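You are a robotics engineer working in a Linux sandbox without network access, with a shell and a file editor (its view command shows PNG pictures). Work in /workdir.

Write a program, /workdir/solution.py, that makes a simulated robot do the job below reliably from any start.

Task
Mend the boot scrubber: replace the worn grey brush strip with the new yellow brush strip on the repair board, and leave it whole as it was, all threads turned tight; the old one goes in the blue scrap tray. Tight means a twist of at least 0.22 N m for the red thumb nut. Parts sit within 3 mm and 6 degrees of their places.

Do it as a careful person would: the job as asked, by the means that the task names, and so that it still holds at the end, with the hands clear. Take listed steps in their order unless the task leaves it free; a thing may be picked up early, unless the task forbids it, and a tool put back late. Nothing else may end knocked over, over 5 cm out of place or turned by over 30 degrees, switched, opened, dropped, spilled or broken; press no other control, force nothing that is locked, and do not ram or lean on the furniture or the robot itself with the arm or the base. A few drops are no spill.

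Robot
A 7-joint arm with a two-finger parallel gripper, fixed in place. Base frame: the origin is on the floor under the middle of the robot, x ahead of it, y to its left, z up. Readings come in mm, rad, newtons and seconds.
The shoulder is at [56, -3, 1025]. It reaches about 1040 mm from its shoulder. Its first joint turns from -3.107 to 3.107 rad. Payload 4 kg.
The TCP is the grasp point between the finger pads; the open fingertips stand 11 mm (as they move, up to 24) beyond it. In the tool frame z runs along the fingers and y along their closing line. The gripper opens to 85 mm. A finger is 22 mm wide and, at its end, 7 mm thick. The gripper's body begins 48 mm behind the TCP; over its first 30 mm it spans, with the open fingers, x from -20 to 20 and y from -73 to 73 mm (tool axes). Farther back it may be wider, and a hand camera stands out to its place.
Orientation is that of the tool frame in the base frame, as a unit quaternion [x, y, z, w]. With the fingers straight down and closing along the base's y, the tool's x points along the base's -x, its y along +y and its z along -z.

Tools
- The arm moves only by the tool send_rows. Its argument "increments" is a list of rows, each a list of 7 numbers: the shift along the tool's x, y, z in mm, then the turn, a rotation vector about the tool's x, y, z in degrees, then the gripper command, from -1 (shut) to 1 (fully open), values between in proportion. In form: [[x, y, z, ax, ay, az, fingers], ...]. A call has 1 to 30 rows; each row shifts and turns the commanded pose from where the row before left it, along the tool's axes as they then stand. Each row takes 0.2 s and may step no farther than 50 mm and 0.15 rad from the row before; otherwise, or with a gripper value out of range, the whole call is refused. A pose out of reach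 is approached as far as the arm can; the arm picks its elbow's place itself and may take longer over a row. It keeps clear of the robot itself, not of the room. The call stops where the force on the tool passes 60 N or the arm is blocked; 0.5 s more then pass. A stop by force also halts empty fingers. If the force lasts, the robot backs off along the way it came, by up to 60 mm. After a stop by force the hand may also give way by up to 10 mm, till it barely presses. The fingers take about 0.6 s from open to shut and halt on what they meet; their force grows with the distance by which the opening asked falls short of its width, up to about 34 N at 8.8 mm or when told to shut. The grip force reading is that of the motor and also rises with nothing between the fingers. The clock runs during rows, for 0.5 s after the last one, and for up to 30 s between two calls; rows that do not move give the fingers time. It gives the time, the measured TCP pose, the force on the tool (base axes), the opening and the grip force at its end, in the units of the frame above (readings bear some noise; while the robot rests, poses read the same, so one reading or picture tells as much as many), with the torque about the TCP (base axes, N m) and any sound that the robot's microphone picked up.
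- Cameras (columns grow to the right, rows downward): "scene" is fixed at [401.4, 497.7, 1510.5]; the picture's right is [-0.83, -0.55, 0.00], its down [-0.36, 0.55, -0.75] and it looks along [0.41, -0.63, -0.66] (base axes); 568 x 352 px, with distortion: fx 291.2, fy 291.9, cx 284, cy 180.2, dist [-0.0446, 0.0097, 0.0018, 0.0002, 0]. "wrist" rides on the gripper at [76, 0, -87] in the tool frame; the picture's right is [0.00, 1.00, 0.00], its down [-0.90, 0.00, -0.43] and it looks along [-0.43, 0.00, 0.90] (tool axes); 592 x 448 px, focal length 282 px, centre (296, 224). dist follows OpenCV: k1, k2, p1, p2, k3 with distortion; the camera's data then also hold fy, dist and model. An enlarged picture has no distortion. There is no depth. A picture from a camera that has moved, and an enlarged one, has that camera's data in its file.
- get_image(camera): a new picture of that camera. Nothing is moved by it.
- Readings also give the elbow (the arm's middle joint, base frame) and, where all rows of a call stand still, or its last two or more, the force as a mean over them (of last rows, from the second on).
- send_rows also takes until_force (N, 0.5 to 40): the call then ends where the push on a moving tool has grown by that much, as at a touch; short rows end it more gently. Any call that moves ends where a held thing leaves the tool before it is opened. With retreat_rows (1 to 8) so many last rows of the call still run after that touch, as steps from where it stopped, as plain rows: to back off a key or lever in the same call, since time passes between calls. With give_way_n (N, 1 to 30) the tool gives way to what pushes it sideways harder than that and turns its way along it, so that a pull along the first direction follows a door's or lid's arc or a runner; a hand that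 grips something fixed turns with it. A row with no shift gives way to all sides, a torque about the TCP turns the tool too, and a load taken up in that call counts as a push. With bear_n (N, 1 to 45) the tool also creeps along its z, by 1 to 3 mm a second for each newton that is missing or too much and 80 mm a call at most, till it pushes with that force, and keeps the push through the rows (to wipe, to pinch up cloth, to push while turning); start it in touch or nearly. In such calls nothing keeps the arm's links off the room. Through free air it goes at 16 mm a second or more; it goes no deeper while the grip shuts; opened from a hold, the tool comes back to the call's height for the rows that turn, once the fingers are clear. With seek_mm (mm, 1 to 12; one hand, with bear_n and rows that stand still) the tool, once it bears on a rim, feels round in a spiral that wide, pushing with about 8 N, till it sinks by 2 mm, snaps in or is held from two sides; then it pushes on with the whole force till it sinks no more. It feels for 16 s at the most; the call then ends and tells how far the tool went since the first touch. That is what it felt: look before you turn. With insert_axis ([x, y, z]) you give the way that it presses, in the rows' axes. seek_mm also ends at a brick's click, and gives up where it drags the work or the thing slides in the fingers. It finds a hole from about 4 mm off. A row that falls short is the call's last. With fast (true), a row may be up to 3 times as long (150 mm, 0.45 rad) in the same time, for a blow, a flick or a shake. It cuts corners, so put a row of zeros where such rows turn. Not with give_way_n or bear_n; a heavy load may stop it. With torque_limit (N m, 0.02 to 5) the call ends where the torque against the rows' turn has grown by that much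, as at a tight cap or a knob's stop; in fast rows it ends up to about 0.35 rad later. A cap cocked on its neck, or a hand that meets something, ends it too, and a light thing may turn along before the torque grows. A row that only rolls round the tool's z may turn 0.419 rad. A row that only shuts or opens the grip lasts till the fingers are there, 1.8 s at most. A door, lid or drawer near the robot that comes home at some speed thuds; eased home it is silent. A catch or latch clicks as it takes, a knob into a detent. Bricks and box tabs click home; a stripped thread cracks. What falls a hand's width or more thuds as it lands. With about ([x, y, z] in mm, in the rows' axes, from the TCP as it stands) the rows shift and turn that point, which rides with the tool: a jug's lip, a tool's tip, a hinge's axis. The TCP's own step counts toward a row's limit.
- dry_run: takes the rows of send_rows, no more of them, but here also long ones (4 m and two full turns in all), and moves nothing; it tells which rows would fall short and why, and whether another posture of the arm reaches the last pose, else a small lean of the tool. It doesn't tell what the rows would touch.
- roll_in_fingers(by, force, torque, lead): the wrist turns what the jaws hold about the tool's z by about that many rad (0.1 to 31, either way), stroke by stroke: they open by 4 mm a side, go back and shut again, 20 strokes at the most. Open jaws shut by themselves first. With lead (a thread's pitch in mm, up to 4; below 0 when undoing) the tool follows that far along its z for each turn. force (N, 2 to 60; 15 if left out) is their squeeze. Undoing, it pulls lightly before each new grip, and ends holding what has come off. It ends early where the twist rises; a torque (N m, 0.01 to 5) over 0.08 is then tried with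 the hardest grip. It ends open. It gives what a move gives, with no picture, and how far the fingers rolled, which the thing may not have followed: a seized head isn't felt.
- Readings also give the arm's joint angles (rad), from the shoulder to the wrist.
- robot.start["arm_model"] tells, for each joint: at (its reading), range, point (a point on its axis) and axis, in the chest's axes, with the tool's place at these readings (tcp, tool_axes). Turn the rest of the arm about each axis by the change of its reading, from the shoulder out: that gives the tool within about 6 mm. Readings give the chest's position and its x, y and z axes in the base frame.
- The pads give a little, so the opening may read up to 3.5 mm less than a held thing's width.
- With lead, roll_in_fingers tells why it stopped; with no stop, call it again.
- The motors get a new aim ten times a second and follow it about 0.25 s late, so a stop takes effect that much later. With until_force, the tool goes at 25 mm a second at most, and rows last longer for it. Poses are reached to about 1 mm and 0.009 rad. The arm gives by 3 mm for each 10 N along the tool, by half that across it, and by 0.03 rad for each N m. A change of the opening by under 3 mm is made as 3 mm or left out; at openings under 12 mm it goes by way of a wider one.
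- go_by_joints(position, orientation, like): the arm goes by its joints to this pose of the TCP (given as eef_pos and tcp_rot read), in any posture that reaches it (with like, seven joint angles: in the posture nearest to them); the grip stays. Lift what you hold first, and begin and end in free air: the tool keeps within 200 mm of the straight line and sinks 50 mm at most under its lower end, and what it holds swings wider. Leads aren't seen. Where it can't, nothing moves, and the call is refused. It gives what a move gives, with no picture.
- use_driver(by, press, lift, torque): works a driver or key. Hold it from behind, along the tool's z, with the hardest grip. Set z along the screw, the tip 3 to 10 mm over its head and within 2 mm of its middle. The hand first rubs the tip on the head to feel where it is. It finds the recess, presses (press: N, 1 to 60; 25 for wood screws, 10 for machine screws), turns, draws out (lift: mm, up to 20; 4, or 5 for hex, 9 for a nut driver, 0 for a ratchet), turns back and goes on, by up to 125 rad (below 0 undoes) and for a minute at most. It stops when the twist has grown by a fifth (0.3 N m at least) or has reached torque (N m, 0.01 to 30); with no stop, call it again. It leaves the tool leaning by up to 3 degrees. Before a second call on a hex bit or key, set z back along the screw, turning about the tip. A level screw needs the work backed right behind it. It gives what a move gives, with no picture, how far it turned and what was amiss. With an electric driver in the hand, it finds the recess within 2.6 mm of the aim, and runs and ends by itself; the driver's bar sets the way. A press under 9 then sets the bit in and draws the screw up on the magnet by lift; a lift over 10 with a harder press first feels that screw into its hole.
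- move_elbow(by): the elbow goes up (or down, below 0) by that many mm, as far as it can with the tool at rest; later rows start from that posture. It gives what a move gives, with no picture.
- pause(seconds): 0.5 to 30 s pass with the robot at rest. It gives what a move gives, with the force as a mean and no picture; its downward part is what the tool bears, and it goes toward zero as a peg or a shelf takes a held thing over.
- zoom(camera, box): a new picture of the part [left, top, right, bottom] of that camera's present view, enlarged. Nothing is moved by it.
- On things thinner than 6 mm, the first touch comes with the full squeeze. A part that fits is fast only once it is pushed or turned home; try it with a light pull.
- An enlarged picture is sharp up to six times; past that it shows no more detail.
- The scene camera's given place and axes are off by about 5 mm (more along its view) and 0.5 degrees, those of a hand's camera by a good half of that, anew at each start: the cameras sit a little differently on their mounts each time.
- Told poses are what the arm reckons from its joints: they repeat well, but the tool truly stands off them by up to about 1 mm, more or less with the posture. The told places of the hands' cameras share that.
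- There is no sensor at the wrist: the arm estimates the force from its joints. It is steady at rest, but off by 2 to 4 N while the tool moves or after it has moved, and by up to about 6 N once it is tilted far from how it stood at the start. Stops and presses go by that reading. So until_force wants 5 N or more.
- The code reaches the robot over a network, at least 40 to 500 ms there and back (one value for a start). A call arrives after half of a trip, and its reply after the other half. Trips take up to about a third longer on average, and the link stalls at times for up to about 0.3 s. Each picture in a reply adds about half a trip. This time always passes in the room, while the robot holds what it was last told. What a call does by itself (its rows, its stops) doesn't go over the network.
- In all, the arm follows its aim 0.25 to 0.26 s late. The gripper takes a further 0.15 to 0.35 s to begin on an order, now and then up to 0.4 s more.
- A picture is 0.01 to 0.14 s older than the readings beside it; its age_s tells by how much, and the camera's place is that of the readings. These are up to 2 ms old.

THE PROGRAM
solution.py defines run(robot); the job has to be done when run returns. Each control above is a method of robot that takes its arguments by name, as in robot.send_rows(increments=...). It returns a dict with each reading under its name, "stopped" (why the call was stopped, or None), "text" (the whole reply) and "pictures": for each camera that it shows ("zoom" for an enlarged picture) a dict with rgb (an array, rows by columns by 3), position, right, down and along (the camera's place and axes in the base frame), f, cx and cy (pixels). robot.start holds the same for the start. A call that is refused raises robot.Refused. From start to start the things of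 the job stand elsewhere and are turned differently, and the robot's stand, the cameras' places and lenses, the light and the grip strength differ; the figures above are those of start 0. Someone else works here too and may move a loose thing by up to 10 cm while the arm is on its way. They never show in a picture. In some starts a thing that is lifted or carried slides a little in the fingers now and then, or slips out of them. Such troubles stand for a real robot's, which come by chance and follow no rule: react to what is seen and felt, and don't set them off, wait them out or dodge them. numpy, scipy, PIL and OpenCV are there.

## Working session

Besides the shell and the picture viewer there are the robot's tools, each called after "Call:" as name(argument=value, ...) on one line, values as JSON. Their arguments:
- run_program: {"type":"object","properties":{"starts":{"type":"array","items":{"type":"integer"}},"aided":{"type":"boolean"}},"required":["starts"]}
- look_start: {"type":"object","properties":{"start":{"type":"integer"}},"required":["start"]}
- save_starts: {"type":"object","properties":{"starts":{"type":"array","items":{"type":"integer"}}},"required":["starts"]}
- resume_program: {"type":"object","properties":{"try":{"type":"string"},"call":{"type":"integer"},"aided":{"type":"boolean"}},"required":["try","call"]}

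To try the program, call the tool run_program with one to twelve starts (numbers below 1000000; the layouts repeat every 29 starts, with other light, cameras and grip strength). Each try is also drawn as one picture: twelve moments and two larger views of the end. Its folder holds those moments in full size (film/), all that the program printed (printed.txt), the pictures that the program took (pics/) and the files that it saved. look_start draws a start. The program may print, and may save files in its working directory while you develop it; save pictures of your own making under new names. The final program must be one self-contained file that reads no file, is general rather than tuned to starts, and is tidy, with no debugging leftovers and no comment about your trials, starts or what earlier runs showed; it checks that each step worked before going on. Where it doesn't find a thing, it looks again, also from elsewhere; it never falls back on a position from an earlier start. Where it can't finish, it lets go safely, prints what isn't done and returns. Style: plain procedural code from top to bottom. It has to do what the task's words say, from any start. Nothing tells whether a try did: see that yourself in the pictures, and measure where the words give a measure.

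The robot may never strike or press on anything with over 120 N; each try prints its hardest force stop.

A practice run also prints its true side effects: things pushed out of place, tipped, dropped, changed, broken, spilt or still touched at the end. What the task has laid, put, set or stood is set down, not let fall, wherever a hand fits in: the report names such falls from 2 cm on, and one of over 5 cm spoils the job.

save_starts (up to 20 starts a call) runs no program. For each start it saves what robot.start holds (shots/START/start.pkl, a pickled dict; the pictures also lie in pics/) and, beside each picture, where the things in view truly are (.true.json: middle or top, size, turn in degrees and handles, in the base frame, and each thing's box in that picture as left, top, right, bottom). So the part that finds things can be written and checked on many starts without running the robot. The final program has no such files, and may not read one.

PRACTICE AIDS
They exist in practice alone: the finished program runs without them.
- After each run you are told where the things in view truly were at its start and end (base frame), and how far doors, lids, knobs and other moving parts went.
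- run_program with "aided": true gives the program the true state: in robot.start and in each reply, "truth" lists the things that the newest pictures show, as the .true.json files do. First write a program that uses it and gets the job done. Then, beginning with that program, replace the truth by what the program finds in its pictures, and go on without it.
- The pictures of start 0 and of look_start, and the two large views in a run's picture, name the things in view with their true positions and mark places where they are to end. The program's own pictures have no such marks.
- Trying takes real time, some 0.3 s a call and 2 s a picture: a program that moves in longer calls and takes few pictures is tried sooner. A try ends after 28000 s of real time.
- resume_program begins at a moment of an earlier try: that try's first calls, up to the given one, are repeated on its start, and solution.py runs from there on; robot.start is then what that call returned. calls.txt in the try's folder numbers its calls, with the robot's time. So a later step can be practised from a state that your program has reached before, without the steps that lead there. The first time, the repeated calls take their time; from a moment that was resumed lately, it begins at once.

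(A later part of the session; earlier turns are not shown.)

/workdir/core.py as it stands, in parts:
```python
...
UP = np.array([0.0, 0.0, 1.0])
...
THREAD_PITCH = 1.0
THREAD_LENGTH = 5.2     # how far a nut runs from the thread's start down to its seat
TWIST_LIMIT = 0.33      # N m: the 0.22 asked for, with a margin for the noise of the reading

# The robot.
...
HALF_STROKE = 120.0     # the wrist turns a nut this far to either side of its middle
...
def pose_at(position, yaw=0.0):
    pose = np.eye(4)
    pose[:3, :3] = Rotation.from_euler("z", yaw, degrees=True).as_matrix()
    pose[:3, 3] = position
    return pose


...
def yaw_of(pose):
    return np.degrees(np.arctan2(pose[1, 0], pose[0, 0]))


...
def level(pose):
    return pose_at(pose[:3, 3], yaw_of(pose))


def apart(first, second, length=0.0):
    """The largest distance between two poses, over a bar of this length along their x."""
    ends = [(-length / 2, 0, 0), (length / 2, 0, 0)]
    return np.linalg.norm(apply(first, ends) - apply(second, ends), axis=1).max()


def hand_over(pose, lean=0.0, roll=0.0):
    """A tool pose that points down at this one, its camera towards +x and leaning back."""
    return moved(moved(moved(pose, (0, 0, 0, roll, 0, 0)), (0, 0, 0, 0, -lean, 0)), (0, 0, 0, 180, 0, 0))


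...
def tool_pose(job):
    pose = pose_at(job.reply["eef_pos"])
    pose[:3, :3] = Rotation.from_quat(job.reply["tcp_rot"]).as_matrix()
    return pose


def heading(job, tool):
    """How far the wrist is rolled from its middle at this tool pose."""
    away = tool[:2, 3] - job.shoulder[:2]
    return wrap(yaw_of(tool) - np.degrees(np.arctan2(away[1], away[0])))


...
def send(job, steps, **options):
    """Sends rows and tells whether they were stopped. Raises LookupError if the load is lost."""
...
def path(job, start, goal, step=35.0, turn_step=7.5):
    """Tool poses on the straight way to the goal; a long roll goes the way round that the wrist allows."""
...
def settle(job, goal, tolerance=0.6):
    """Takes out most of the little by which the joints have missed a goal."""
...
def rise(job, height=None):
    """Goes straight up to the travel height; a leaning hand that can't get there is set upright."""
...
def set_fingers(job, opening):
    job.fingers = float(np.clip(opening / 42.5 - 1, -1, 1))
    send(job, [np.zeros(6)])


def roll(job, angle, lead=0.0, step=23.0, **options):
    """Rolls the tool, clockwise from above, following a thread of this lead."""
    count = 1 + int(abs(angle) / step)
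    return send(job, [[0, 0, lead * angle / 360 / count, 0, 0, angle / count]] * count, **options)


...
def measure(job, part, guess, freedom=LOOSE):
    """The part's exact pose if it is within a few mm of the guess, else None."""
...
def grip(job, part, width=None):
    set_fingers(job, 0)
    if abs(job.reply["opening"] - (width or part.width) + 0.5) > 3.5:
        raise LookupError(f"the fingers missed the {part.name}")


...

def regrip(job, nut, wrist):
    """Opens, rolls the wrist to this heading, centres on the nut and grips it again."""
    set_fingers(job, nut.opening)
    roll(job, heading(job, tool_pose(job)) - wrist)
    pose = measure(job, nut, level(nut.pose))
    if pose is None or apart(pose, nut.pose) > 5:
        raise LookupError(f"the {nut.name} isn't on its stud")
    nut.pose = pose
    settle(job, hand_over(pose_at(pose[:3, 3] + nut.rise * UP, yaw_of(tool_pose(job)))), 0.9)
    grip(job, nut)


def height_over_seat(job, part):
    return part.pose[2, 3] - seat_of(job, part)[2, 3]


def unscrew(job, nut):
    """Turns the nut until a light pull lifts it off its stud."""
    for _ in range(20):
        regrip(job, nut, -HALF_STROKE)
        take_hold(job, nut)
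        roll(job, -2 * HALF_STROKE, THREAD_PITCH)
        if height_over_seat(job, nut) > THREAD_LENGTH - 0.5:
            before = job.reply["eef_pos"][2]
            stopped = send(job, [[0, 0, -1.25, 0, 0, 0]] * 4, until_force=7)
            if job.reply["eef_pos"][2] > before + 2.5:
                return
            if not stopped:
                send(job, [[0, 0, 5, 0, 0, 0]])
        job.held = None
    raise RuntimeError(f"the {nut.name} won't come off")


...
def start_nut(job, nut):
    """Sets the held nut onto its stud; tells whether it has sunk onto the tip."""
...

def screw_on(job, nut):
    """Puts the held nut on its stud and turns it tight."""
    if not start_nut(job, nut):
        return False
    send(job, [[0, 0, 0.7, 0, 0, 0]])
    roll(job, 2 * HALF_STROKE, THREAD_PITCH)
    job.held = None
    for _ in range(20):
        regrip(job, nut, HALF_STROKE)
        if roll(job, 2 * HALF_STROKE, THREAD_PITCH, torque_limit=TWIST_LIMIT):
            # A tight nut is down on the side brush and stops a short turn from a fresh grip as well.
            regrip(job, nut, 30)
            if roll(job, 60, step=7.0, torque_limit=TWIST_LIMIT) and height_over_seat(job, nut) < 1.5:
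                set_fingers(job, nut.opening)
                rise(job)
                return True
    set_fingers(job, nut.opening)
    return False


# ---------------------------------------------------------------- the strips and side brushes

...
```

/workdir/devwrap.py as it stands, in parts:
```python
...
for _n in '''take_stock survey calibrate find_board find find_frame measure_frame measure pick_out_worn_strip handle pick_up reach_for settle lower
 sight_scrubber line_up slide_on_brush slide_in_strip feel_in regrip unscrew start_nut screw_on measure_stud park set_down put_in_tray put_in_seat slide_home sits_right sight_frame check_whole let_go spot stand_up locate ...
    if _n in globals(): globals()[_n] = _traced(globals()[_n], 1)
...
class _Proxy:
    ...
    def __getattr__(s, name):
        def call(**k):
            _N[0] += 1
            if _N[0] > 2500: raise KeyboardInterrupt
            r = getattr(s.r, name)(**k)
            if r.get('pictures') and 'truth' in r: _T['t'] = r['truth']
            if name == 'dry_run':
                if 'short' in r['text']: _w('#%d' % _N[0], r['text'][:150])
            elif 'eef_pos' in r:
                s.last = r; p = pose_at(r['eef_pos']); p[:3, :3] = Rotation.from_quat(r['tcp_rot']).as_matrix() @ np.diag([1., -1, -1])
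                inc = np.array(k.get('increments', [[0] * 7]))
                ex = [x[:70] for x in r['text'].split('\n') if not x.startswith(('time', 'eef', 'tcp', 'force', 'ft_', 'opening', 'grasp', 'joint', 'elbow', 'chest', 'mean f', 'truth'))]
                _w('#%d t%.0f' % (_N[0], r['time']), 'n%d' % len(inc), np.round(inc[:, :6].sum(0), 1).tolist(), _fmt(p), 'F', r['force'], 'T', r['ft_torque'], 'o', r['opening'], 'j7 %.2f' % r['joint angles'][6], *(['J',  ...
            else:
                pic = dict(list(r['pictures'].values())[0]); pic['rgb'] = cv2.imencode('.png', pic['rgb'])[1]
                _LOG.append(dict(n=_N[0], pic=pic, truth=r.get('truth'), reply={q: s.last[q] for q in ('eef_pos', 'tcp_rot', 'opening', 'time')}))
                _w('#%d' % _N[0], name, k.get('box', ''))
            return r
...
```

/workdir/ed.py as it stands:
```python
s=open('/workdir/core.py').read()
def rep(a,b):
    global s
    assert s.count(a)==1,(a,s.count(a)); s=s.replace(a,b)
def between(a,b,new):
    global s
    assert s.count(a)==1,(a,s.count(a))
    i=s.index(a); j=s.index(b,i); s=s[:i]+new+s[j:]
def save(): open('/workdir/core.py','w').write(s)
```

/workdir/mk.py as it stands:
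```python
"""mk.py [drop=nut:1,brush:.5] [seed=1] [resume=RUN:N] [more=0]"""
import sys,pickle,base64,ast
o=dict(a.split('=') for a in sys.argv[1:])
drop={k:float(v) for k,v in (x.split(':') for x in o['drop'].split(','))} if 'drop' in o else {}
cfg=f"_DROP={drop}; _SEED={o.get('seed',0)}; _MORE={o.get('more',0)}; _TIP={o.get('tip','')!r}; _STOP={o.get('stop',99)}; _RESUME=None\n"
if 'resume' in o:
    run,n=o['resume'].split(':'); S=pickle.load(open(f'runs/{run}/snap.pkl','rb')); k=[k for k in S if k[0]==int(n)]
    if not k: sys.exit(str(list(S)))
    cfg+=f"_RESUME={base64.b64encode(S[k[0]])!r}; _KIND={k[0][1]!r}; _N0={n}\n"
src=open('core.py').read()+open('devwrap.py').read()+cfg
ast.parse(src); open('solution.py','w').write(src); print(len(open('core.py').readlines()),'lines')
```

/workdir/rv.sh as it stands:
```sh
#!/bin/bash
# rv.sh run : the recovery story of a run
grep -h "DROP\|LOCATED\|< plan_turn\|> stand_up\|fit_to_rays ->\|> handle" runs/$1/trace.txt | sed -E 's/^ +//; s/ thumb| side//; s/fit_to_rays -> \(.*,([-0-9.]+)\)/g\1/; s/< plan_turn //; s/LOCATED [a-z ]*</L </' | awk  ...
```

```bash
cd /workdir && cat > solution.py <<'E'
import numpy as np
from scipy.spatial.transform import Rotation
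def run(robot):
    def show(r,tag):
        n=[t for t in r.get('truth',[]) if 'nut' in t['name']]
        n=min(n,key=lambda t:np.linalg.norm(np.array(t['centre'][:2])-r['eef_pos'][:2])) if n else {}
        ex=[x[:150] for x in r['text'].split('\n') if not x.startswith(('time', 'eef', 'tcp', 'force', 'ft_', 'opening', 'grasp', 'joint', 'elbow', 'chest', 'mean f', 'truth'))]
        print(tag,'tool %.1f'%Rotation.from_quat(r['tcp_rot']).as_euler('ZYX',degrees=True)[0],'T',r['ft_torque'][2],'o',r['opening'],'nut',n.get('yaw'),*ex)
        return n
    print(show(robot.start,'start'))
    show(robot.send_rows(increments=[[0,0,0,0,0,0,0.1]]*3),'open')
    print([robot.pause(seconds=0.5)['ft_torque'][2] for _ in range(8)])
    print([robot.pause(seconds=3)['ft_torque'][2] for _ in range(5)])
    print(robot.pause(seconds=3)['text'])
    print('free+',[robot.send_rows(increments=[[0,0,0,0,0,3,0.1]])['ft_torque'][2] for _ in range(10)])
    print('free-',[robot.send_rows(increments=[[0,0,0,0,0,-3,0.1]])['ft_torque'][2] for _ in range(10)])
    r=robot.send_rows(increments=[[0,0,0,0,0,0,-1]]*3); show(r,'shut')
    for i in range(30):
        r=robot.send_rows(increments=[[0,0,0,0,0,4,-1]]); show(r,'step')
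    show(robot.send_rows(increments=[[0,0,0,0,0,0,0.1]]*3),'open')
E
```

```text
(no output)
```

Call:
resume_program(try="033_start112", call=472, aided=true)

```text
start 112: the program ran to its end; ended at 938 s after 67 calls; force stops 0; side effects: none; picture: runs/035_start112/film.png
truly, at the start (base frame, mm): yellow brush strip middle [569.0, -90.0, 786.0], turned -90.0 degrees; yellow brush strip middle [573.0, 110.0, 778.0], turned -1.0 degrees; yellow brush strip middle [677.0, -90.0, 786.0], turned -90.0 degrees; yellow brush strip middle [731.0, -90.0, 786.0], turned -90.0 degrees; black side brush middle [650.0, -6.0, 821.0], turned -90.0 degrees; black side brush middle [650.0, -175.0, 821.0], turned 90.0 degrees; red thumb nut middle [650.0, 5.0, 865.0], turned -90.0 degrees; red thumb nut middle [650.0, -185.0, 865.0], turned -90.0 degrees; worn grey brush strip middle [623.0, -90.0, 785.0], turned -90.0 degrees; scrap tray top [625.0, 188.0, 763.0], turned -90.0 degrees; yellow duster middle [548.0, 379.0, 767.0], its own corners [[456.0, 413.0, 751.0], [459.0, 330.0, 759.0], [640.0, 377.0, 751.0], [559.0, 484.0, 751.0]], 28% lying open; blue scrap tray middle [625.0, 188.0, 774.0], turned -90.0 degrees
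truly, at the end (base frame, mm): yellow brush strip middle [569.0, -90.0, 786.0], turned -90.0 degrees; yellow brush strip middle [624.0, -91.0, 786.0], turned -90.0 degrees; yellow brush strip middle [677.0, -90.0, 786.0], turned -90.0 degrees; yellow brush strip middle [731.0, -90.0, 786.0], turned -90.0 degrees; black side brush middle [650.0, -6.0, 821.0], turned -90.0 degrees; black side brush middle [651.0, -175.0, 821.0], turned 90.0 degrees; red thumb nut middle [650.0, 5.0, 865.0], turned -145.0 degrees; red thumb nut middle [650.0, -185.0, 865.0], turned 118.0 degrees; worn grey brush strip middle [624.0, 188.0, 781.0], turned 0.0 degrees; scrap tray top [625.0, 188.0, 763.0], turned -90.0 degrees; boot scrubber frame middle [650.0, -90.0, 813.0], turned -90.0 degrees; repair board middle [625.0, -90.0, 754.0], turned -90.0 degrees; blue scrap tray middle [625.0, 188.0, 774.0], turned -90.0 degrees; boot scrubber leaflet middle [971.0, -122.0, 883.0], turned -96.0 degrees; black polish lid middle [760.0, 310.0, 764.0], turned -80.0 degrees; yellow duster middle [548.0, 379.0, 767.0], its own corners [[456.0, 413.0, 751.0], [459.0, 330.0, 759.0], [640.0, 377.0, 751.0], [559.0, 484.0, 751.0]], 28% lying open
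start tool 11.9 T -0.04 o 33.9 nut -108.0 stopped in row 5: the torque grew by the amount asked; the commanded pose is now the measured one
{'name': 'red thumb nut', 'centre': [650.0, 5.0, 865.0], 'size': [34.0, 34.0, 17.0], 'yaw': -108.0, 'tilt': 0, 'foot_top_z': [857.0, 874.0]}
open tool 11.9 T 0.08 o 46.5 nut -108.0
[0.06, 0.08, 0.07, 0.07, 0.08, 0.07, 0.08, 0.07]
[0.08, 0.06, 0.07, 0.07, 0.07]
time: 889.0
eef_pos: [649.7, 5.1, 882.9]
tcp_rot: [0.995, 0.105, 0.002, -0.001]
force: [0.6, -1.3, 0.1]
mean force: [0.64, -1.28, 0.16]
ft_torque: [0.15, 0.04, 0.06]
opening: 46.5
grasp_force: 0.0
joint angles: [-0.384, 0.974, -0.909, 1.166, 0.737, 1.319, -0.251]
elbow: [377.0, -137.0, 1264.9]
chest position: [0.1, -0.1, 1024.6]
chest axes: [[1.0, 0.0, 0.0], [0.0, 1.0, 0.0], [0.0, 0.0, 1.0]]
free+ [0.15, 0.04, 0.08, -0.09, -0.03, -0.04, 0.06, 0.06, 0.01, 0.1]
free- [0.09, -0.05, -0.1, 0.08, 0.02, 0.04, -0.05, -0.01, 0.05, 0.13]
shut tool 12.0 T 0.12 o 33.9 nut -108.0
step tool 8.5 T 0.41 o 33.9 nut -112.0
step tool 4.8 T 0.61 o 33.9 nut -115.0
step tool 0.9 T 0.4 o 33.9 nut -118.0
step tool -3.4 T 0.28 o 33.6 nut -118.0
step tool -7.7 T 0.33 o 33.3 nut -118.0
step tool -11.4 T 0.38 o 33.3 nut -119.0
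step tool -15.1 T 0.51 o 32.7 nut -121.0
step tool -19.1 T 0.5 o 32.7 nut -124.0
step tool -23.1 T 0.53 o 32.7 nut -127.0
step tool -26.8 T 0.63 o 32.7 nut -130.0
step tool -30.7 T 0.64 o 33.3 nut -134.0
step tool -34.7 T 0.54 o 33.3 nut -137.0
step tool -38.5 T 0.75 o 33.3 nut -140.0
step tool -42.9 T 0.55 o 33.6 nut -142.0
step tool -47.2 T 0.54 o 33.6 nut -142.0
step tool -51.1 T 0.42 o 33.9 nut -142.0
step tool -55.2 T 0.38 o 33.9 nut -143.0
step tool -59.3 T 0.39 o 33.6 nut -143.0
step tool -63.9 T 0.19 o 33.3 nut -143.0
step tool -67.2 T 0.39 o 32.7 nut -143.0
step tool -70.5 T 0.69 o 33.3 nut -143.0
step tool -74.8 T 0.41 o 33.6 nut -144.0
step tool -79.0 T 0.54 o 33.6 nut -144.0
step tool -83.4 T 0.3 o 33.9 nut -144.0
step tool -87.4 T 0.27 o 33.6 nut -144.0
step tool -91.6 T 0.34 o 33.6 nut -144.0
step tool -95.6 T 0.26 o 33.3 nut -144.0
step tool -99.0 T 0.55 o 32.7 nut -144.0
step tool -102.8 T 0.63 o 33.3 nut -144.0
step tool -106.9 T 0.55 o 33.6 nut -145.0
open tool -108.0 T 0.04 o 47.1 nut -145.0
```

```bash
cd /workdir && grep -ih -o "sound.*\|crack.*\|heard.*" runs/03[1-3]_*/trace.txt | cut -c1-60 | sort | uniq -c | sort -rn | head -5; grep -c "torque grew" runs/033_*/trace.txt | tr '\n' ' '; python3 - <<'E'
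import sys; sys.path.insert(0,'/workdir')
from ed import *
import ed
rep("""TWIST_LIMIT = 0.33      # N m: the 0.22 asked for, with a margin for the noise of the reading
""","""TWIST_SEATED = 0.33     # N m: a rise in twist that stands out from the noise of a single reading
TWIST_TIGHT = 0.32      # N m: the 0.22 asked for, with a margin for the noise of a mean reading
TWIST_AIM = 0.42        # N m
""")
between("def screw_on(job, nut):","# ---------------------------------------------------------------- the strips and side", '''def twist_after(job, angle):
    roll(job, angle)
    return job.reply["ft_torque"][2]


def tighten(job, nut):
    """Turns the seated nut on in small steps and returns the most twist that it has taken."""
    regrip(job, nut, 45)
    set_fingers(job, nut.opening)
    idle = np.mean([twist_after(job, angle) for angle in (-3, 3) * 3])
    grip(job, nut)
    twists, most = [0.0, 0.0], 0.0
    while most < TWIST_AIM and len(twists) < 25:
        twists.append(twist_after(job, 4) - idle)
        most = max(most, np.mean(twists[-3:]))
    set_fingers(job, nut.opening)
    return most


def screw_on(job, nut):
    """Puts the held nut on its stud and turns it until it is tight and down on the side brush."""
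    if not start_nut(job, nut):
        return False
    send(job, [[0, 0, 0.7, 0, 0, 0]])
    roll(job, 2 * HALF_STROKE, THREAD_PITCH)
    job.held = None
    for _ in range(20):
        regrip(job, nut, HALF_STROKE)
        if roll(job, 2 * HALF_STROKE, THREAD_PITCH, torque_limit=TWIST_SEATED):
            twist = tighten(job, nut)
            if twist > TWIST_TIGHT and height_over_seat(job, nut) < 1.5:
                print(f"The {nut.name} is tight at about {twist:.2f} N m.")
                rise(job)
                return True
    set_fingers(job, nut.opening)
    return False


''')
# regrip: split off the centring
between("def regrip(job, nut, wrist):","def height_over_seat",'''def centre_on(job, nut, wrist):
    """Opens, rolls the wrist to this heading and centres the fingers round the nut on its stud."""
    set_fingers(job, nut.opening)
    roll(job, heading(job, tool_pose(job)) - wrist)
    pose = measure(job, nut, level(nut.pose))
    if pose is None or apart(pose, nut.pose) > 5:
        raise LookupError(f"the {nut.name} isn't on its stud")
    nut.pose = pose
    settle(job, hand_over(pose_at(pose[:3, 3] + nut.rise * UP, yaw_of(tool_pose(job)))), 0.9)


''')
rep("""        regrip(job, nut, -HALF_STROKE)
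""","""        centre_on(job, nut, -HALF_STROKE)
        grip(job, nut)
""")
rep("""        regrip(job, nut, HALF_STROKE)
""","""        centre_on(job, nut, HALF_STROKE)
        grip(job, nut)
""")
rep("""    regrip(job, nut, 45)
    set_fingers(job, nut.opening)
""","""    centre_on(job, nut, 45)
""")
rep('''def roll(job, angle, lead=0.0, step=23.0, **options):
    """Rolls the tool, clockwise from above, following a thread of this lead."""
    count = 1 + int(abs(angle) / step)''','''def roll(job, angle, lead=0.0, **options):
    """Rolls the tool, clockwise from above, following a thread of this lead."""
    count = 1 + int(abs(angle) / 23)''')
save()
E
grep -n "step=7\|regrip" core.py; sed -i 's/feel_in regrip unscrew/feel_in centre_on tighten unscrew/' devwrap.py; sed -i "s/'o', r\['opening'\], /'o', r['opening'], 'g', r['grasp_force'], /" devwrap.py; python3 mk.py drop=strip:1.0,brush:0.5 seed=3
```

```text
      1 heard: thud, thud
      1 heard: thud stopped in row 9: the held thing left the tool; 
runs/033_start112/trace.txt:4 runs/033_start113/trace.txt:4 runs/033_start114/trace.txt:6 runs/033_start115/trace.txt:7 runs/033_start116/trace.txt:4 runs/033_start117/trace.txt:4 runs/033_start118/trace.txt:6 runs/033_start119/trace.txt:4 runs/033_start120/trace.txt:4 runs/033_start121/trace.txt:5 runs/033_start122/trace.txt:5 runs/033_start123/trace.txt:6 484:def path(job, start, goal, step=35.0, turn_step=7.5):
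1476 lines
```

Call:
run_program(starts=[124,125,126,127,128,129], aided=true)

```text
start 124: the program ran to its end; ended at 4516 s after 2500 calls; force stops 0; side effects: none; picture: runs/036_start124/film.png
truly, at the start (base frame, mm): yellow brush strip middle [569.0, -190.0, 786.0], turned -90.0 degrees; yellow brush strip middle [625.0, -15.0, 778.0], turned 0.0 degrees; yellow brush strip middle [677.0, -190.0, 786.0], turned -90.0 degrees; yellow brush strip middle [731.0, -190.0, 786.0], turned -90.0 degrees; black side brush middle [650.0, -106.0, 821.0], turned -90.0 degrees; black side brush middle [650.0, -275.0, 821.0], turned 90.0 degrees; red thumb nut middle [650.0, -95.0, 865.0], turned -90.0 degrees; red thumb nut middle [650.0, -285.0, 865.0], turned -90.0 degrees; worn grey brush strip middle [623.0, -190.0, 785.0], turned -90.0 degrees; scrap tray top [625.0, 88.0, 763.0], turned -90.0 degrees; yellow duster middle [548.0, 279.0, 767.0], its own corners [[456.0, 313.0, 751.0], [458.0, 230.0, 759.0], [640.0, 277.0, 751.0], [559.0, 384.0, 751.0]], 28% lying open
truly, at the end (base frame, mm): yellow brush strip middle [568.0, -190.0, 786.0], turned -90.0 degrees; yellow brush strip middle [625.0, -15.0, 778.0], turned 0.0 degrees; yellow brush strip middle [677.0, -190.0, 786.0], turned -90.0 degrees; yellow brush strip middle [731.0, -190.0, 786.0], turned -90.0 degrees; black side brush middle [499.0, -255.0, 795.0], turned 0.0 degrees; black side brush middle [614.0, -425.0, 795.0], turned 88.0 degrees; red thumb nut middle [502.0, -116.0, 767.0], turned 151.0 degrees; red thumb nut middle [617.0, -371.0, 767.0], turned 14.0 degrees; worn grey brush strip middle [465.0, -35.0, 777.0], turned 90.0 degrees; scrap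 tray top [627.0, 83.0, 763.0], turned -90.0 degrees; boot scrubber frame middle [650.0, -190.0, 813.0], turned -90.0 degrees; repair board middle [625.0, -190.0, 754.0], turned -90.0 degrees; blue scrap tray middle [627.0, 83.0, 774.0], turned -90.0 degrees; boot scrubber leaflet middle [945.0, -143.0, 883.0], turned -91.0 degrees
Trying again: the left side brush slipped out of the fingers.
Trying again: the left side brush won't stand up.
test drop worn strip <624.4 67.5 912.4|173.7 -1.6 -0.6>
Trying again: the worn strip was dropped.
Trying again: the fingers missed the worn strip.
Trying again: the worn strip slipped out of the fingers.
Trying again: the worn strip won't stand up.
Trying again: the worn strip won't stand up.
Trying again: the worn strip won't stand up.
Trying again: the worn strip slipped out of the fingers.
Traceback (most recent call last):
  File "solution.py", line 1560, in go
    return _go(job, goal, step, **o)
  File "solution.py", line 503, in go
    return send(job, steps_along(path(job, tool_pose(job), within_reach(job, goal), step)) + [np.zeros(6)], **options)
  File "solution.py", line 473, in send
    job.reply = job.robot.send_rows(increments=rows[first:first + 30], **options)
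                ~~~~~~~~~~~~~~~~~~~^^^^^^^^^^^^^^^^^^^^^^^^^^^^^^^^^^^^^^^^^^^^^^
  File "solution.py", line 1529, in call
    if _N[0] > 2500: raise KeyboardInterrupt
                     ^^^^^^^^^^^^^^^^^^^^^^^
KeyboardInterrupt
calls 2501 time 4515.9

start 125: the program ran to its end; ended at 1174 s after 713 calls; force stops 0; side effects: none; picture: runs/036_start125/film.png
truly, at the start (base frame, mm): yellow brush strip middle [569.0, -140.0, 786.0], turned -90.0 degrees; yellow brush strip middle [541.0, 60.0, 778.0], turned -178.0 degrees; yellow brush strip middle [677.0, -140.0, 786.0], turned -90.0 degrees; yellow brush strip middle [731.0, -140.0, 786.0], turned -90.0 degrees; black side brush middle [650.0, -55.0, 821.0], turned -90.0 degrees; black side brush middle [650.0, -225.0, 821.0], turned 90.0 degrees; red thumb nut middle [650.0, -45.0, 865.0], turned -90.0 degrees; red thumb nut middle [650.0, -235.0, 865.0], turned -90.0 degrees; worn grey brush strip middle [623.0, -140.0, 785.0], turned -90.0 degrees; scrap tray top [625.0, 138.0, 763.0], turned -90.0 degrees; boot scrubber frame middle [650.0, -140.0, 813.0], turned -90.0 degrees; repair board middle [625.0, -140.0, 754.0], turned -90.0 degrees
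truly, at the end (base frame, mm): yellow brush strip middle [568.0, -139.0, 786.0], turned -90.0 degrees; yellow brush strip middle [622.0, -140.0, 786.0], turned 90.0 degrees; yellow brush strip middle [676.0, -140.0, 786.0], turned -90.0 degrees; yellow brush strip middle [730.0, -139.0, 786.0], turned -90.0 degrees; black side brush middle [650.0, -55.0, 821.0], turned -90.0 degrees; black side brush middle [650.0, -224.0, 821.0], turned 90.0 degrees; red thumb nut middle [649.0, -44.0, 865.0], turned 172.0 degrees; red thumb nut middle [649.0, -234.0, 865.0], turned 98.0 degrees; worn grey brush strip middle [625.0, 138.0, 781.0], turned 0.0 degrees; scrap tray top [625.0, 138.0, 763.0], turned -90.0 degrees; boot scrubber frame middle [649.0, -139.0, 813.0], turned -90.0 degrees; repair board middle [624.0, -140.0, 754.0], turned -90.0 degrees; blue scrap tray middle [625.0, 138.0, 774.0], turned -90.0 degrees
test drop worn strip <622.3 15.3 912.8|139.9 -5.7 -0.2>
Trying again: the worn strip was dropped.
test drop new strip <540.3 58.3 900.9|2.3 0.5 6.1>
Trying again: the new strip was dropped.
test drop left side brush <485.3 -183.5 915.8|-90.1 0.1 -0.2>
Trying again: the left side brush was dropped.
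The right thumb nut is tight at about 0.42 N m.
The left thumb nut is tight at about 0.48 N m.
The scrubber is mended.
calls 713 time 1173.5

start 126: the program ran to its end; ended at 1845 s after 1060 calls; force stops 0; side effects: none; picture: runs/036_start126/film.png
truly, at the start (base frame, mm): yellow brush strip middle [569.0, -140.0, 786.0], turned -90.0 degrees; yellow brush strip middle [625.0, 35.0, 778.0], turned 0.0 degrees; yellow brush strip middle [677.0, -140.0, 786.0], turned -90.0 degrees; yellow brush strip middle [731.0, -140.0, 786.0], turned -90.0 degrees; black side brush middle [650.0, -56.0, 821.0], turned -90.0 degrees; black side brush middle [650.0, -225.0, 821.0], turned 90.0 degrees; red thumb nut middle [650.0, -45.0, 865.0], turned -90.0 degrees; red thumb nut middle [650.0, -235.0, 865.0], turned -90.0 degrees; worn grey brush strip middle [623.0, -140.0, 785.0], turned -90.0 degrees; scrap tray top [625.0, 138.0, 763.0], turned -90.0 degrees; repair board middle [625.0, -140.0, 754.0], turned -90.0 degrees
truly, at the end (base frame, mm): yellow brush strip middle [569.0, -140.0, 786.0], turned -90.0 degrees; yellow brush strip middle [625.0, 35.0, 778.0], turned 0.0 degrees; yellow brush strip middle [677.0, -140.0, 786.0], turned -90.0 degrees; yellow brush strip middle [731.0, -140.0, 786.0], turned -90.0 degrees; black side brush middle [498.0, -203.0, 795.0], turned 0.0 degrees; black side brush middle [612.0, -373.0, 795.0], turned 88.0 degrees; red thumb nut middle [508.0, -75.0, 767.0], turned 138.0 degrees; red thumb nut middle [617.0, -319.0, 767.0], turned 9.0 degrees; worn grey brush strip middle [578.0, -434.0, 777.0], turned 0.0 degrees; scrap tray top [625.0, 138.0, 763.0], turned -90.0 degrees; boot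 scrubber frame middle [650.0, -140.0, 813.0], turned -90.0 degrees; repair board middle [625.0, -140.0, 754.0], turned -90.0 degrees; blue scrap tray middle [625.0, 138.0, 774.0], turned -90.0 degrees
Trying again: the right side brush slipped out of the fingers.
test drop worn strip <622.1 -134.6 912.8|91.8 -0.0 0.1>
Trying again: the worn strip was dropped.
Trying again: the fingers can't get round the worn strip.
Trying again: the fingers can't get round the worn strip.
Trying again: the fingers can't get round the worn strip.
Trying again: the fingers can't get round the worn strip.
Trying again: the fingers can't get round the worn strip.
Trying again: the fingers can't get round the worn strip.
Trying again: the fingers can't get round the worn strip.
Stopped: the worn strip couldn't be put in its place. Not done: lay the worn strip in the scrap tray; fit the new strip; put back the side brushes; screw on and tighten the thumb nuts; check the scrubber.
calls 1060 time 1845.3

start 127: the program ran to its end; ended at 1005 s after 512 calls; force stops 0; side effects: bs side0 on the floor; picture: runs/036_start127/film.png
truly, at the start (base frame, mm): yellow brush strip middle [569.0, -140.0, 786.0], turned -90.0 degrees; yellow brush strip middle [625.0, 35.0, 778.0], turned 0.0 degrees; yellow brush strip middle [677.0, -140.0, 786.0], turned -90.0 degrees; yellow brush strip middle [731.0, -140.0, 786.0], turned -90.0 degrees; black side brush middle [650.0, -56.0, 821.0], turned -90.0 degrees; black side brush middle [650.0, -225.0, 821.0], turned 90.0 degrees; red thumb nut middle [650.0, -45.0, 865.0], turned -90.0 degrees; red thumb nut middle [650.0, -235.0, 865.0], turned -90.0 degrees; worn grey brush strip middle [623.0, -140.0, 785.0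], turned -90.0 degrees; scrap tray top [625.0, 138.0, 763.0], turned -90.0 degrees; yellow duster middle [548.0, 329.0, 767.0], its own corners [[456.0, 363.0, 751.0], [458.0, 280.0, 759.0], [640.0, 327.0, 751.0], [559.0, 434.0, 751.0]], 28% lying open
truly, at the end (base frame, mm): yellow brush strip middle [569.0, -140.0, 786.0], turned -90.0 degrees; yellow brush strip middle [623.0, -141.0, 786.0], turned 90.0 degrees; yellow brush strip middle [676.0, -140.0, 786.0], turned -90.0 degrees; yellow brush strip middle [730.0, -141.0, 786.0], turned -90.0 degrees; black side brush middle [244.0, -93.0, 63.0], turned -25.0 degrees; black side brush middle [600.0, -374.0, 795.0], turned 90.0 degrees; red thumb nut middle [429.0, -14.0, 765.0], turned -173.0 degrees; red thumb nut middle [620.0, -320.0, 767.0], turned 23.0 degrees; worn grey brush strip middle [625.0, 138.0, 781.0], turned 0.0 degrees; scrap tray top [625.0, 138.0, 763.0], turned -90.0 degrees; boot scrubber frame middle [650.0, -140.0, 813.0], turned -90.0 degrees; repair board middle [625.0, -140.0, 754.0], turned -90.0 degrees; blue scrap tray middle [625.0, 138.0, 774.0], turned -90.0 degrees
test drop right side brush <599.7 -387.0 941.1|0.1 0.1 0.2>
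Trying again: the right side brush was dropped.
test drop worn strip <622.5 -140.6 816.5|89.8 0.2 -0.2>
Trying again: the worn strip was dropped.
test drop new strip <622.3 -126.4 911.2|-82.7 1.5 -0.8>
Trying again: the new strip was dropped.
Trying again: the new strip slipped out of the fingers.
test drop left side brush <556.4 -151.6 963.4|-128.8 -4.5 -0.3>
Trying again: the left side brush was dropped.
Stopped: the left side brush can't be found. Not done: put back the side brushes; screw on and tighten the thumb nuts; check the scrubber.
calls 512 time 1004.5

start 128: the program ran to its end; ended at 2127 s after 2500 calls; force stops 0; side effects: none; picture: runs/036_start128/film.png
truly, at the start (base frame, mm): yellow brush strip middle [569.0, -40.0, 786.0], turned -90.0 degrees; yellow brush strip middle [625.0, 135.0, 778.0], turned 0.0 degrees; yellow brush strip middle [677.0, -40.0, 786.0], turned -90.0 degrees; yellow brush strip middle [731.0, -40.0, 786.0], turned -90.0 degrees; black side brush middle [650.0, 44.0, 821.0], turned -90.0 degrees; black side brush middle [650.0, -125.0, 821.0], turned 90.0 degrees; red thumb nut middle [650.0, 55.0, 865.0], turned -90.0 degrees; red thumb nut middle [650.0, -135.0, 865.0], turned -90.0 degrees; worn grey brush strip middle [623.0, -40.0, 785.0], turned -90.0 degrees; scrap tray top [625.0, 238.0, 763.0], turned -90.0 degrees; repair board middle [625.0, -40.0, 754.0], turned -90.0 degrees; boot scrubber frame middle [650.0, -40.0, 813.0], turned -90.0 degrees
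truly, at the end (base frame, mm): yellow brush strip middle [569.0, -40.0, 786.0], turned -90.0 degrees; yellow brush strip middle [624.0, -41.0, 786.0], turned -90.0 degrees; yellow brush strip middle [678.0, -41.0, 786.0], turned -90.0 degrees; yellow brush strip middle [731.0, -40.0, 786.0], turned -90.0 degrees; black side brush middle [651.0, 44.0, 821.0], turned -90.0 degrees; black side brush middle [521.0, -284.0, 859.0], turned 90.0 degrees; red thumb nut middle [508.0, 25.0, 767.0], turned 8.0 degrees; red thumb nut middle [615.0, -227.0, 767.0], turned 148.0 degrees; worn grey brush strip middle [625.0, 238.0, 781.0], turned 180.0 degrees; scrap tray top [625.0, 238.0, 763.0], turned -90.0 degrees; boot scrubber frame middle [650.0, -40.0, 813.0], turned -90.0 degrees; repair board middle [625.0, -40.0, 754.0], turned -90.0 degrees
test drop right side brush <621.4 -248.4 955.2|-0.2 -0.1 0.0>
Trying again: the right side brush was dropped.
test drop worn strip <623.0 59.5 912.7|122.0 -5.0 0.5>
Trying again: the worn strip was dropped.
test drop new strip <625.3 135.3 836.7|-0.1 0.0 -0.1>
Trying again: the new strip was dropped.
test drop left side brush <651.1 35.5 958.3|179.7 0.1 0.2>
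Trying again: the left side brush was dropped.
test drop right side brush <637.6 -153.5 955.7|0.4 -0.3 0.1>
Trying again: the right side brush was dropped.
Traceback (most recent call last):
  File "solution.py", line 1505, in g
    try: r = f(*a, **k)
             ~^^^^^^^^^
  File "solution.py", line 1177, in plan_turn
    if len(tried) < 6 and can_work(job, part, [tool], way.points, least_room):
                          ~~~~~~~~^^^^^^^^^^^^^^^^^^^^^^^^^^^^^^^^^^^^^^^^^^^
  File "solution.py", line 1130, in can_work
    return "short" not in job.robot.dry_run(increments=rows)["text"]
                          ~~~~~~~~~~~~~~~~~^^^^^^^^^^^^^^^^^
  File "solution.py", line 1529, in call
    if _N[0] > 2500: raise KeyboardInterrupt
                     ^^^^^^^^^^^^^^^^^^^^^^^
KeyboardInterrupt
calls 2501 time 1840.0

start 129: the program ran to its end; ended at 969 s after 540 calls; force stops 0; side effects: none; picture: runs/036_start129/film.png
truly, at the start (base frame, mm): yellow brush strip middle [619.0, -90.0, 786.0], turned -90.0 degrees; yellow brush strip middle [675.0, 85.0, 778.0], turned 0.0 degrees; yellow brush strip middle [727.0, -90.0, 786.0], turned -90.0 degrees; yellow brush strip middle [781.0, -90.0, 786.0], turned -90.0 degrees; black side brush middle [700.0, -6.0, 821.0], turned -90.0 degrees; black side brush middle [700.0, -175.0, 821.0], turned 90.0 degrees; red thumb nut middle [700.0, 5.0, 865.0], turned -90.0 degrees; red thumb nut middle [700.0, -185.0, 865.0], turned -90.0 degrees; worn grey brush strip middle [673.0, -90.0, 785.0], turned -90.0 degrees; scrap tray top [675.0, 188.0, 763.0], turned -90.0 degrees
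truly, at the end (base frame, mm): yellow brush strip middle [621.0, -91.0, 786.0], turned -89.0 degrees; yellow brush strip middle [675.0, 85.0, 778.0], turned 0.0 degrees; yellow brush strip middle [729.0, -90.0, 786.0], turned -89.0 degrees; yellow brush strip middle [782.0, -89.0, 786.0], turned -89.0 degrees; black side brush middle [700.0, -6.0, 821.0], turned -89.0 degrees; black side brush middle [612.0, -299.0, 786.0], turned 45.0 degrees; red thumb nut middle [557.0, -25.0, 767.0], turned 129.0 degrees; red thumb nut middle [673.0, -270.0, 767.0], turned 15.0 degrees; worn grey brush strip middle [675.0, -90.0, 785.0], turned -89.0 degrees; scrap tray top [675.0, 188.0, 763.0], turned -90.0 degrees; boot scrubber frame middle [702.0, -90.0, 813.0], turned -89.0 degrees; repair board middle [675.0, -90.0, 754.0], turned -90.0 degrees; blue scrap tray middle [675.0, 188.0, 774.0], turned -90.0 degrees
test drop right side brush <665.0 -321.5 955.1|-0.2 0.0 0.0>
Trying again: the right side brush was dropped.
Trying again: the fingers can't get round the right side brush.
Trying again: the fingers can't get round the right side brush.
Trying again: the fingers can't get round the right side brush.
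Trying again: the fingers can't get round the right side brush.
Trying again: the fingers can't get round the right side brush.
Trying again: the fingers can't get round the right side brush.
Trying again: the fingers can't get round the right side brush.
Stopped: the right side brush couldn't be put in its place. Not done: take off the side brushes; pick out the worn strip; lay the worn strip in the scrap tray; fit the new strip; put back the side brushes; screw on and tighten the thumb nuts; check the scrubber.
calls 540 time 969.3
```

```bash
cd /workdir; ./rv.sh 036_start124 4 34; echo ------; ./rv.sh 036_start126 3 16
```

```text
> handle right brush put_aside
> handle left brush put_aside
g0.68 g0.74
L <607.8 -243.0 807.3|-151.9 -0.1 -179.3> c [ 602.9 -233.8  843.2] tilt 179 z 807.1 879.6 | truth [603.0, -233.0, 842.0] 180 [806.0, 878.0] cpu 13
way w30 tool <599.3 -246.6 878.6|-151.3 44.9 0.9> lean 45 -> <470.0 -176.0 859.5|-90.0 -90.0 0.0> lean 45 cost -6.9 g0.91 g0.89
L <471.0 -175.1 859.0|-59.2 -89.8 -31.0> c [ 480.8 -211.1  858.9] tilt 90 z 758.7 959.0 | truth [482.0, -211.0, 859.0] 90 [759.0, 959.0] cpu 13
way w30 tool <471.0 -168.9 867.6|89.9 44.8 0.1> lean 45 -> <502.3 -239.9 831.5|-90.0 0.0 0.0> lean 45 cost -5.4 g0.95 g0.95
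L <501.3 -234.5 769.7|90.3 -6.1 -179.6> c [ 511.6 -238.2  805.5] tilt 174 z 759.0 852.1 | truth [512.0, -238.0, 803.0] 5 [759.0, 848.0] cpu 14
way w30 tool <501.8 -231.9 840.8|-89.2 -43.9 -0.6> lean 44 -> <500.2 -180.0 859.5|-90.0 -90.0 0.0> lean 40 cost -7.1 g0.87 g0.87
L <505.0 -249.4 858.8|-125.5 89.8 -39.5> c [ 512.4 -212.8  858.6] tilt 90 z 758.5 958.8 | truth [513.0, -212.0, 859.0] 90 [759.0, 959.0] cpu 13
way w30 tool <505.3 -253.9 869.7|-86.1 34.8 -0.2> lean 35 -> <502.3 -239.9 831.5|-90.0 0.0 0.0> lean 55 cost -5.3 g0.95 g0.95
L <502.3 -239.8 762.1|90.3 -0.2 -179.7> c [ 512.5 -239.9  798. ] tilt 180 z 761.6 834.5 | truth [513.0, -240.0, 795.0] 0 [759.0, 831.0] cpu 13
way w30 tool <502.6 -230.8 833.4|90.6 44.8 0.5> lean 45 -> <470.0 -176.0 859.5|-90.0 -90.0 0.0> lean 45 cost -6.9 g0.92 g0.89
L <470.9 -242.3 858.6|-44.1 89.9 45.1> c [ 480.4 -206.2  858.6] tilt 90 z 758.5 958.6 | truth [481.0, -206.0, 859.0] 90 [759.0, 959.0] cpu 11
way w30 tool <470.9 -248.6 867.2|90.8 -45.0 -0.1> lean 45 -> <502.3 -239.9 831.5|-90.0 0.0 0.0> lean 45 cost -5.4
g0.95 g0.95
L <501.6 -241.8 761.6|90.0 1.6 -179.1> c [ 512.1 -240.8  797.4] tilt 178 z 758.5 836.6 | truth [514.0, -241.0, 795.0] 0 [759.0, 831.0] cpu 11
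way w30 tool <502.7 -249.1 833.1|89.1 -43.4 1.3> lean 43 -> <507.9 -399.8 859.5|-90.0 90.0 0.0> lean 45 cost -6.9 g0.82 g0.81
L <510.4 -332.4 859.4|-76.4 -89.8 -17.2> c [ 518.1 -369.   859.2] tilt 90 z 759.1 959.4 | truth [519.0, -368.0, 859.0] 90 [759.0, 959.0] cpu 12
way w30 tool <510.8 -326.2 868.0|86.4 44.8 0.1> lean 45 -> <502.3 -239.9 831.5|-90.0 0.0 0.0> lean 45 cost -5.4 g0.95 g0.96
L <501.7 -240.4 760.7|90.1 1.2 -179.8> c [ 511.8 -239.6  796.6] tilt 179 z 758.5 834.8 | truth [513.0, -239.0, 795.0] 0 [759.0, 831.0] cpu 12
way w30 tool <501.9 -248.2 832.1|89.9 -43.8 0.2> lean 44 -> <507.9 -399.8 859.5|-90.0 90.0 0.0> lean 45 cost -6.9 g0.82 g0.82
L <512.2 -331.7 859.0|67.4 -89.7 -161.2> c [ 519.7 -368.3  859.2] tilt 90 z 759.0 959.4 | truth [521.0, -368.0, 859.0] 90 [759.0, 959.0] cpu 11
way w30 tool <512.6 -325.4 867.5|86.3 45.3 0.2> lean 45 -> <502.3 -239.9 831.5|-90.0 0.0 0.0> lean 45 cost -5.4 g0.92 g0.96
L <502.7 -241.5 832.8|-90.0 -0.6 0.2> c [ 512.8 -241.8  796.8] tilt 1 z 759.7 833.9 | truth [513.0, -241.0, 795.0] 0 [759.0, 831.0] cpu 10
> handle worn strip put_in_tray
DROP worn strip <624.4 67.5 912.4|173.7 -1.6 -0.6>
g0.95 g0.97
L <619.1 106.1 782.6|-0.6 0.0 174.0> c [619.1 106.  781.6] tilt 174 z 761.3 802.4 | truth [619.0, 108.0, 781.0] 179 [763.0, 800.0] cpu 10
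way w36 tool <623.1 108.6 807.0|-0.6 0.0 -6.0> lean 6 -> <465.1 -36.1 779.5|90.1 0.0 180.0> lean 0 cost -7.0
g0.95 g0.96
L <619.2 103.9 782.2|-0.1 0.2 -173.3> c [619.2 104.  781.2] tilt 173 z 760.6 802.6 | truth [620.0, 104.0, 781.0] 179 [763.0, 800.0] cpu 10
way w36 tool <583.3 100.8 809.8|-0.1 0.2 6.7> lean 7 -> <465.1 -36.1 779.5|90.1 0.0 180.0> lean 0 cost -3.9 g0.91 g0.93
L <469.0 -35.4 780.5|90.3 -0.0 170.0> c [469.1 -35.4 779.5] tilt 170 z 758.5 801.4 | truth [467.0, -35.0, 777.0] 179 [759.0, 796.0] cpu 10

------
> handle left nut put_aside
> handle right brush put_aside
g0.57 g0.58
L <649.5 -235.8 858.3|-0.6 0.1 6.2> c [ 649.5 -221.9  823.6] tilt 6 z 784.9 860.1 | truth [650.0, -225.0, 821.0] 0 [785.0, 857.0] cpu 13
> handle left brush put_aside
> handle worn strip put_in_tray
DROP worn strip <622.1 -134.6 912.8|91.8 -0.0 0.1>
g0.85 g0.84
L <611.0 -138.4 808.5|-87.5 8.0 3.2> c [ 611.  -138.6  809.5] tilt 9 z 774.5 838.4 | truth [611.0, -139.0, 805.0] 8 [771.0, 838.0] cpu 13
way w36 tool <606.0 -31.0 829.7|-92.8 -56.9 5.8> lean 57 -> <576.5 -435.1 777.8|0.1 0.0 0.0> lean 65 cost 2.8 g0.86 g0.88
L <577.3 -432.3 780.6|0.2 -0.0 -13.8> c [ 577.3 -432.1  781.6] tilt 14 z 758.8 803.2 | truth [578.0, -435.0, 777.0] 0 [759.0, 796.0] cpu 13
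g0.84 g0.87
L <577.3 -432.2 780.7|0.2 0.0 -14.1> c [ 577.3 -432.   781.7] tilt 14 z 758.8 803.3 | truth [578.0, -435.0, 777.0] 0 [759.0, 796.0] cpu 13
g0.85 g0.87
L <577.6 -432.0 780.8|0.4 -0.0 -14.7> c [ 577.6 -431.7  781.8] tilt 15 z 758.8 803.4 | truth [578.0, -435.0, 777.0] 0 [759.0, 796.0] cpu 10
g0.85 g0.89
```

```bash
cd /workdir && ./rv.sh 036_start127 3 34; echo ------; ./rv.sh 036_start128 3 40;  echo ------; ./rv.sh 036_start129 3 12
```

```text
> handle left nut put_aside
> handle right brush put_aside
DROP right brush <599.7 -387.0 941.1|0.1 0.1 0.2>
g0.94 g0.96
L <599.9 -387.7 832.4|-0.3 0.1 -0.3> c [ 599.9 -377.9  796.3] tilt 0 z 760.2 832.6 | truth [600.0, -376.0, 795.0] 0 [759.0, 831.0] cpu 14
> handle left brush put_aside
> handle worn strip put_in_tray
DROP worn strip <622.5 -140.6 816.5|89.8 0.2 -0.2>
g0.77 g0.81
L <623.4 -139.3 789.4|89.9 1.2 -0.4> c [ 623.4 -139.3  790.4] tilt 1 z 769.0 810.8 | truth [623.0, -140.0, 785.0] 0 [767.0, 804.0] cpu 12
> handle new strip put_in_seat
DROP new strip <622.3 -126.4 911.2|-82.7 1.5 -0.8>
g0.91 g0.91
L <616.1 -113.2 810.9|-86.0 9.7 12.6> c [ 615.9 -113.4  811.9] tilt 16 z 771.1 844.5 | truth [616.0, -112.0, 809.0] 16 [767.0, 851.0] cpu 14
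way w36 tool <607.2 -14.9 837.0|92.9 -4.9 -12.4> lean 13 -> <574.4 -441.1 778.3|-0.1 0.0 0.0> lean 5 cost -0.6
g0.86 g0.88
L <619.8 -108.9 808.4|95.9 -10.2 -0.6> c [ 619.9 -109.   809.4] tilt 10 z 771.0 840.2 | truth [619.0, -108.0, 806.0] 10 [767.0, 846.0] cpu 13
way w36 tool <622.4 -134.1 813.6|95.9 -10.2 -0.6> lean 10 -> <605.4 33.9 778.3|-0.1 0.0 0.0> lean 0 cost -3.4 g0.84 g0.89
L <605.4 33.6 778.6|179.9 0.4 1.7> c [605.4  33.7 779.6] tilt 2 z 759.3 799.5 | truth [604.0, 34.0, 778.0] 0 [759.0, 798.0] cpu 14
> handle left brush put_in_seat
DROP left brush <556.4 -151.6 963.4|-128.8 -4.5 -0.3>
g-0.35 g0.45 g-0.16 g0.23

------
> handle left nut put_aside
> handle right brush put_aside
DROP right brush <621.4 -248.4 955.2|-0.2 -0.1 0.0>
g0.95 g0.96
L <623.0 -245.0 833.0|0.0 -0.1 -16.8> c [ 623.1 -245.8  795.7] tilt 17 z 759.7 837.5 | truth [623.0, -245.0, 795.0] 16 [753.0, 837.0] cpu 13
way w30 tool <627.0 -242.7 840.8|0.0 -0.1 -16.8> lean 17 -> <612.1 -315.3 831.2|-0.0 0.0 0.0> lean 0 cost -6.9 g0.94 g0.96
L <611.3 -314.4 832.3|-0.3 -0.1 -0.4> c [ 611.4 -304.6  796.2] tilt 0 z 760.0 832.6 | truth [612.0, -304.0, 795.0] 0 [759.0, 831.0] cpu 14
> handle left brush put_aside
> handle worn strip put_in_tray
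DROP worn strip <623.0 59.5 912.7|122.0 -5.0 0.5>
g0.83 g0.85
L <607.5 54.6 821.1|112.6 3.0 2.2> c [607.5  54.7 822.1] tilt 4 z 796.7 845.2 | truth [608.0, 54.0, 820.0] 2 [797.0, 843.0] cpu 13
way w36 tool <605.5 60.3 830.0|112.8 8.0 2.2> lean 8 -> <467.2 109.8 777.2|90.0 0.0 0.0> lean 5 cost -5.5 g0.89 g0.93
L <467.5 109.6 777.6|89.9 0.5 -0.2> c [467.5 109.6 778.6] tilt 1 z 758.5 798.2 | truth [467.0, 109.0, 777.0] 0 [759.0, 796.0] cpu 13
> handle new strip put_in_seat
DROP new strip <625.3 135.3 836.7|-0.1 0.0 -0.1>
g0.84 g0.86
L <625.3 136.1 777.8|-0.3 0.1 0.2> c [625.3 136.1 778.8] tilt 0 z 759.7 797.9 | truth [625.0, 136.0, 778.0] 0 [759.0, 798.0] cpu 13
> handle left brush put_in_seat
DROP left brush <651.1 35.5 958.3|179.7 0.1 0.2>
g0.67 g0.67
L <651.0 37.6 877.8|179.9 0.1 5.2> c [651.   24.4 842.8] tilt 5 z 804.6 879.3 | truth [651.0, 25.0, 842.0] 3 [805.0, 879.0] cpu 11
way w30 tool <681.7 38.3 885.9|-0.1 -0.1 -5.2> lean 5 -> <497.1 -100.3 831.2|-90.0 0.0 0.0> lean 0 cost -5.7 g0.92 g0.92
L <495.5 -98.9 831.9|-90.3 0.1 9.7> c [511.5 -99.  798.1] tilt 10 z 758.2 834.6 | truth [507.0, -99.0, 795.0] 0 [759.0, 831.0] cpu 11
> handle right brush put_in_seat
DROP right brush <637.6 -153.5 955.7|0.4 -0.3 0.1>
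g0.90 g0.93
L <615.0 -262.7 790.6|-24.7 9.6 89.2> c [ 631.5 -230.5  800. ] tilt 89 z 758.2 839.6 | truth [631.0, -231.0, 801.0] 90 [758.0, 843.0] cpu 11
way w72 tool <628.7 -229.3 795.5|-24.4 -15.4 -0.8> lean 15 -> <557.1 -295.3 859.2|-0.0 90.0 0.0> lean 65 cost -6.7 g0.80 g0.82
L <556.0 -294.4 858.3|-161.9 89.5 -161.8> c [ 520.  -284.3  858.5] tilt 90 z 758.2 958.9 | truth [521.0, -284.0, 859.0] 90 [759.0, 959.0] cpu 12
way w30 tool <485.6 -294.3 868.9|-180.0 39.6 0.2> lean 40 -> <557.1 -295.3 859.2|-0.0 90.0 0.0> lean 40 cost -7.2 g0.80 g0.83
L <556.9 -294.0 858.3|118.8 89.7 118.2> c [ 520.8 -284.4  858.5] tilt 90 z 758.2 958.6 | truth [521.0, -284.0, 859.0] 90 [759.0, 959.0] cpu 11

------
> handle left nut put_aside
> handle right brush put_aside
DROP right brush <665.0 -321.5 955.1|-0.2 0.0 0.0>
g0.95 g0.96
L <664.8 -322.0 764.3|179.7 0.2 -163.3> c [ 664.9 -302.   795.9] tilt 163 z 759.7 837.8 | truth [665.0, -302.0, 795.0] 16 [753.0, 836.0] cpu 13
way w30 tool <661.4 -300.5 835.8|4.1 -14.5 -17.2> lean 22 -> <591.9 -319.6 769.7|135.0 0.0 -135.0> lean 47 cost -7.4 g0.98 g0.98
L <626.8 -283.1 816.3|-45.0 0.1 -51.3> c [ 611.4 -298.5  785.9] tilt 51 z 759.4 828.1 | truth [612.0, -299.0, 786.0] 50 [743.0, 829.0] cpu 13
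way w30 tool <631.4 -278.1 821.7|-33.2 -9.3 -52.2> lean 53 -> <661.9 -364.6 831.1|0.0 0.0 0.0> lean 15 cost -5.8
g0.97 g0.98
L <626.7 -283.0 816.2|-45.0 -0.1 -51.4> c [ 611.3 -298.6  785.9] tilt 51 z 759.3 828.1 | truth [612.0, -299.0, 786.0] 50 [743.0, 829.0] cpu 13
way w30 tool <631.2 -278.0 821.5|-33.1 -9.4 -52.4> lean 53 -> <661.9 -364.6 831.1|0.0 0.0 0.0> lean 15 cost -5.8
g0.98 g0.98
```

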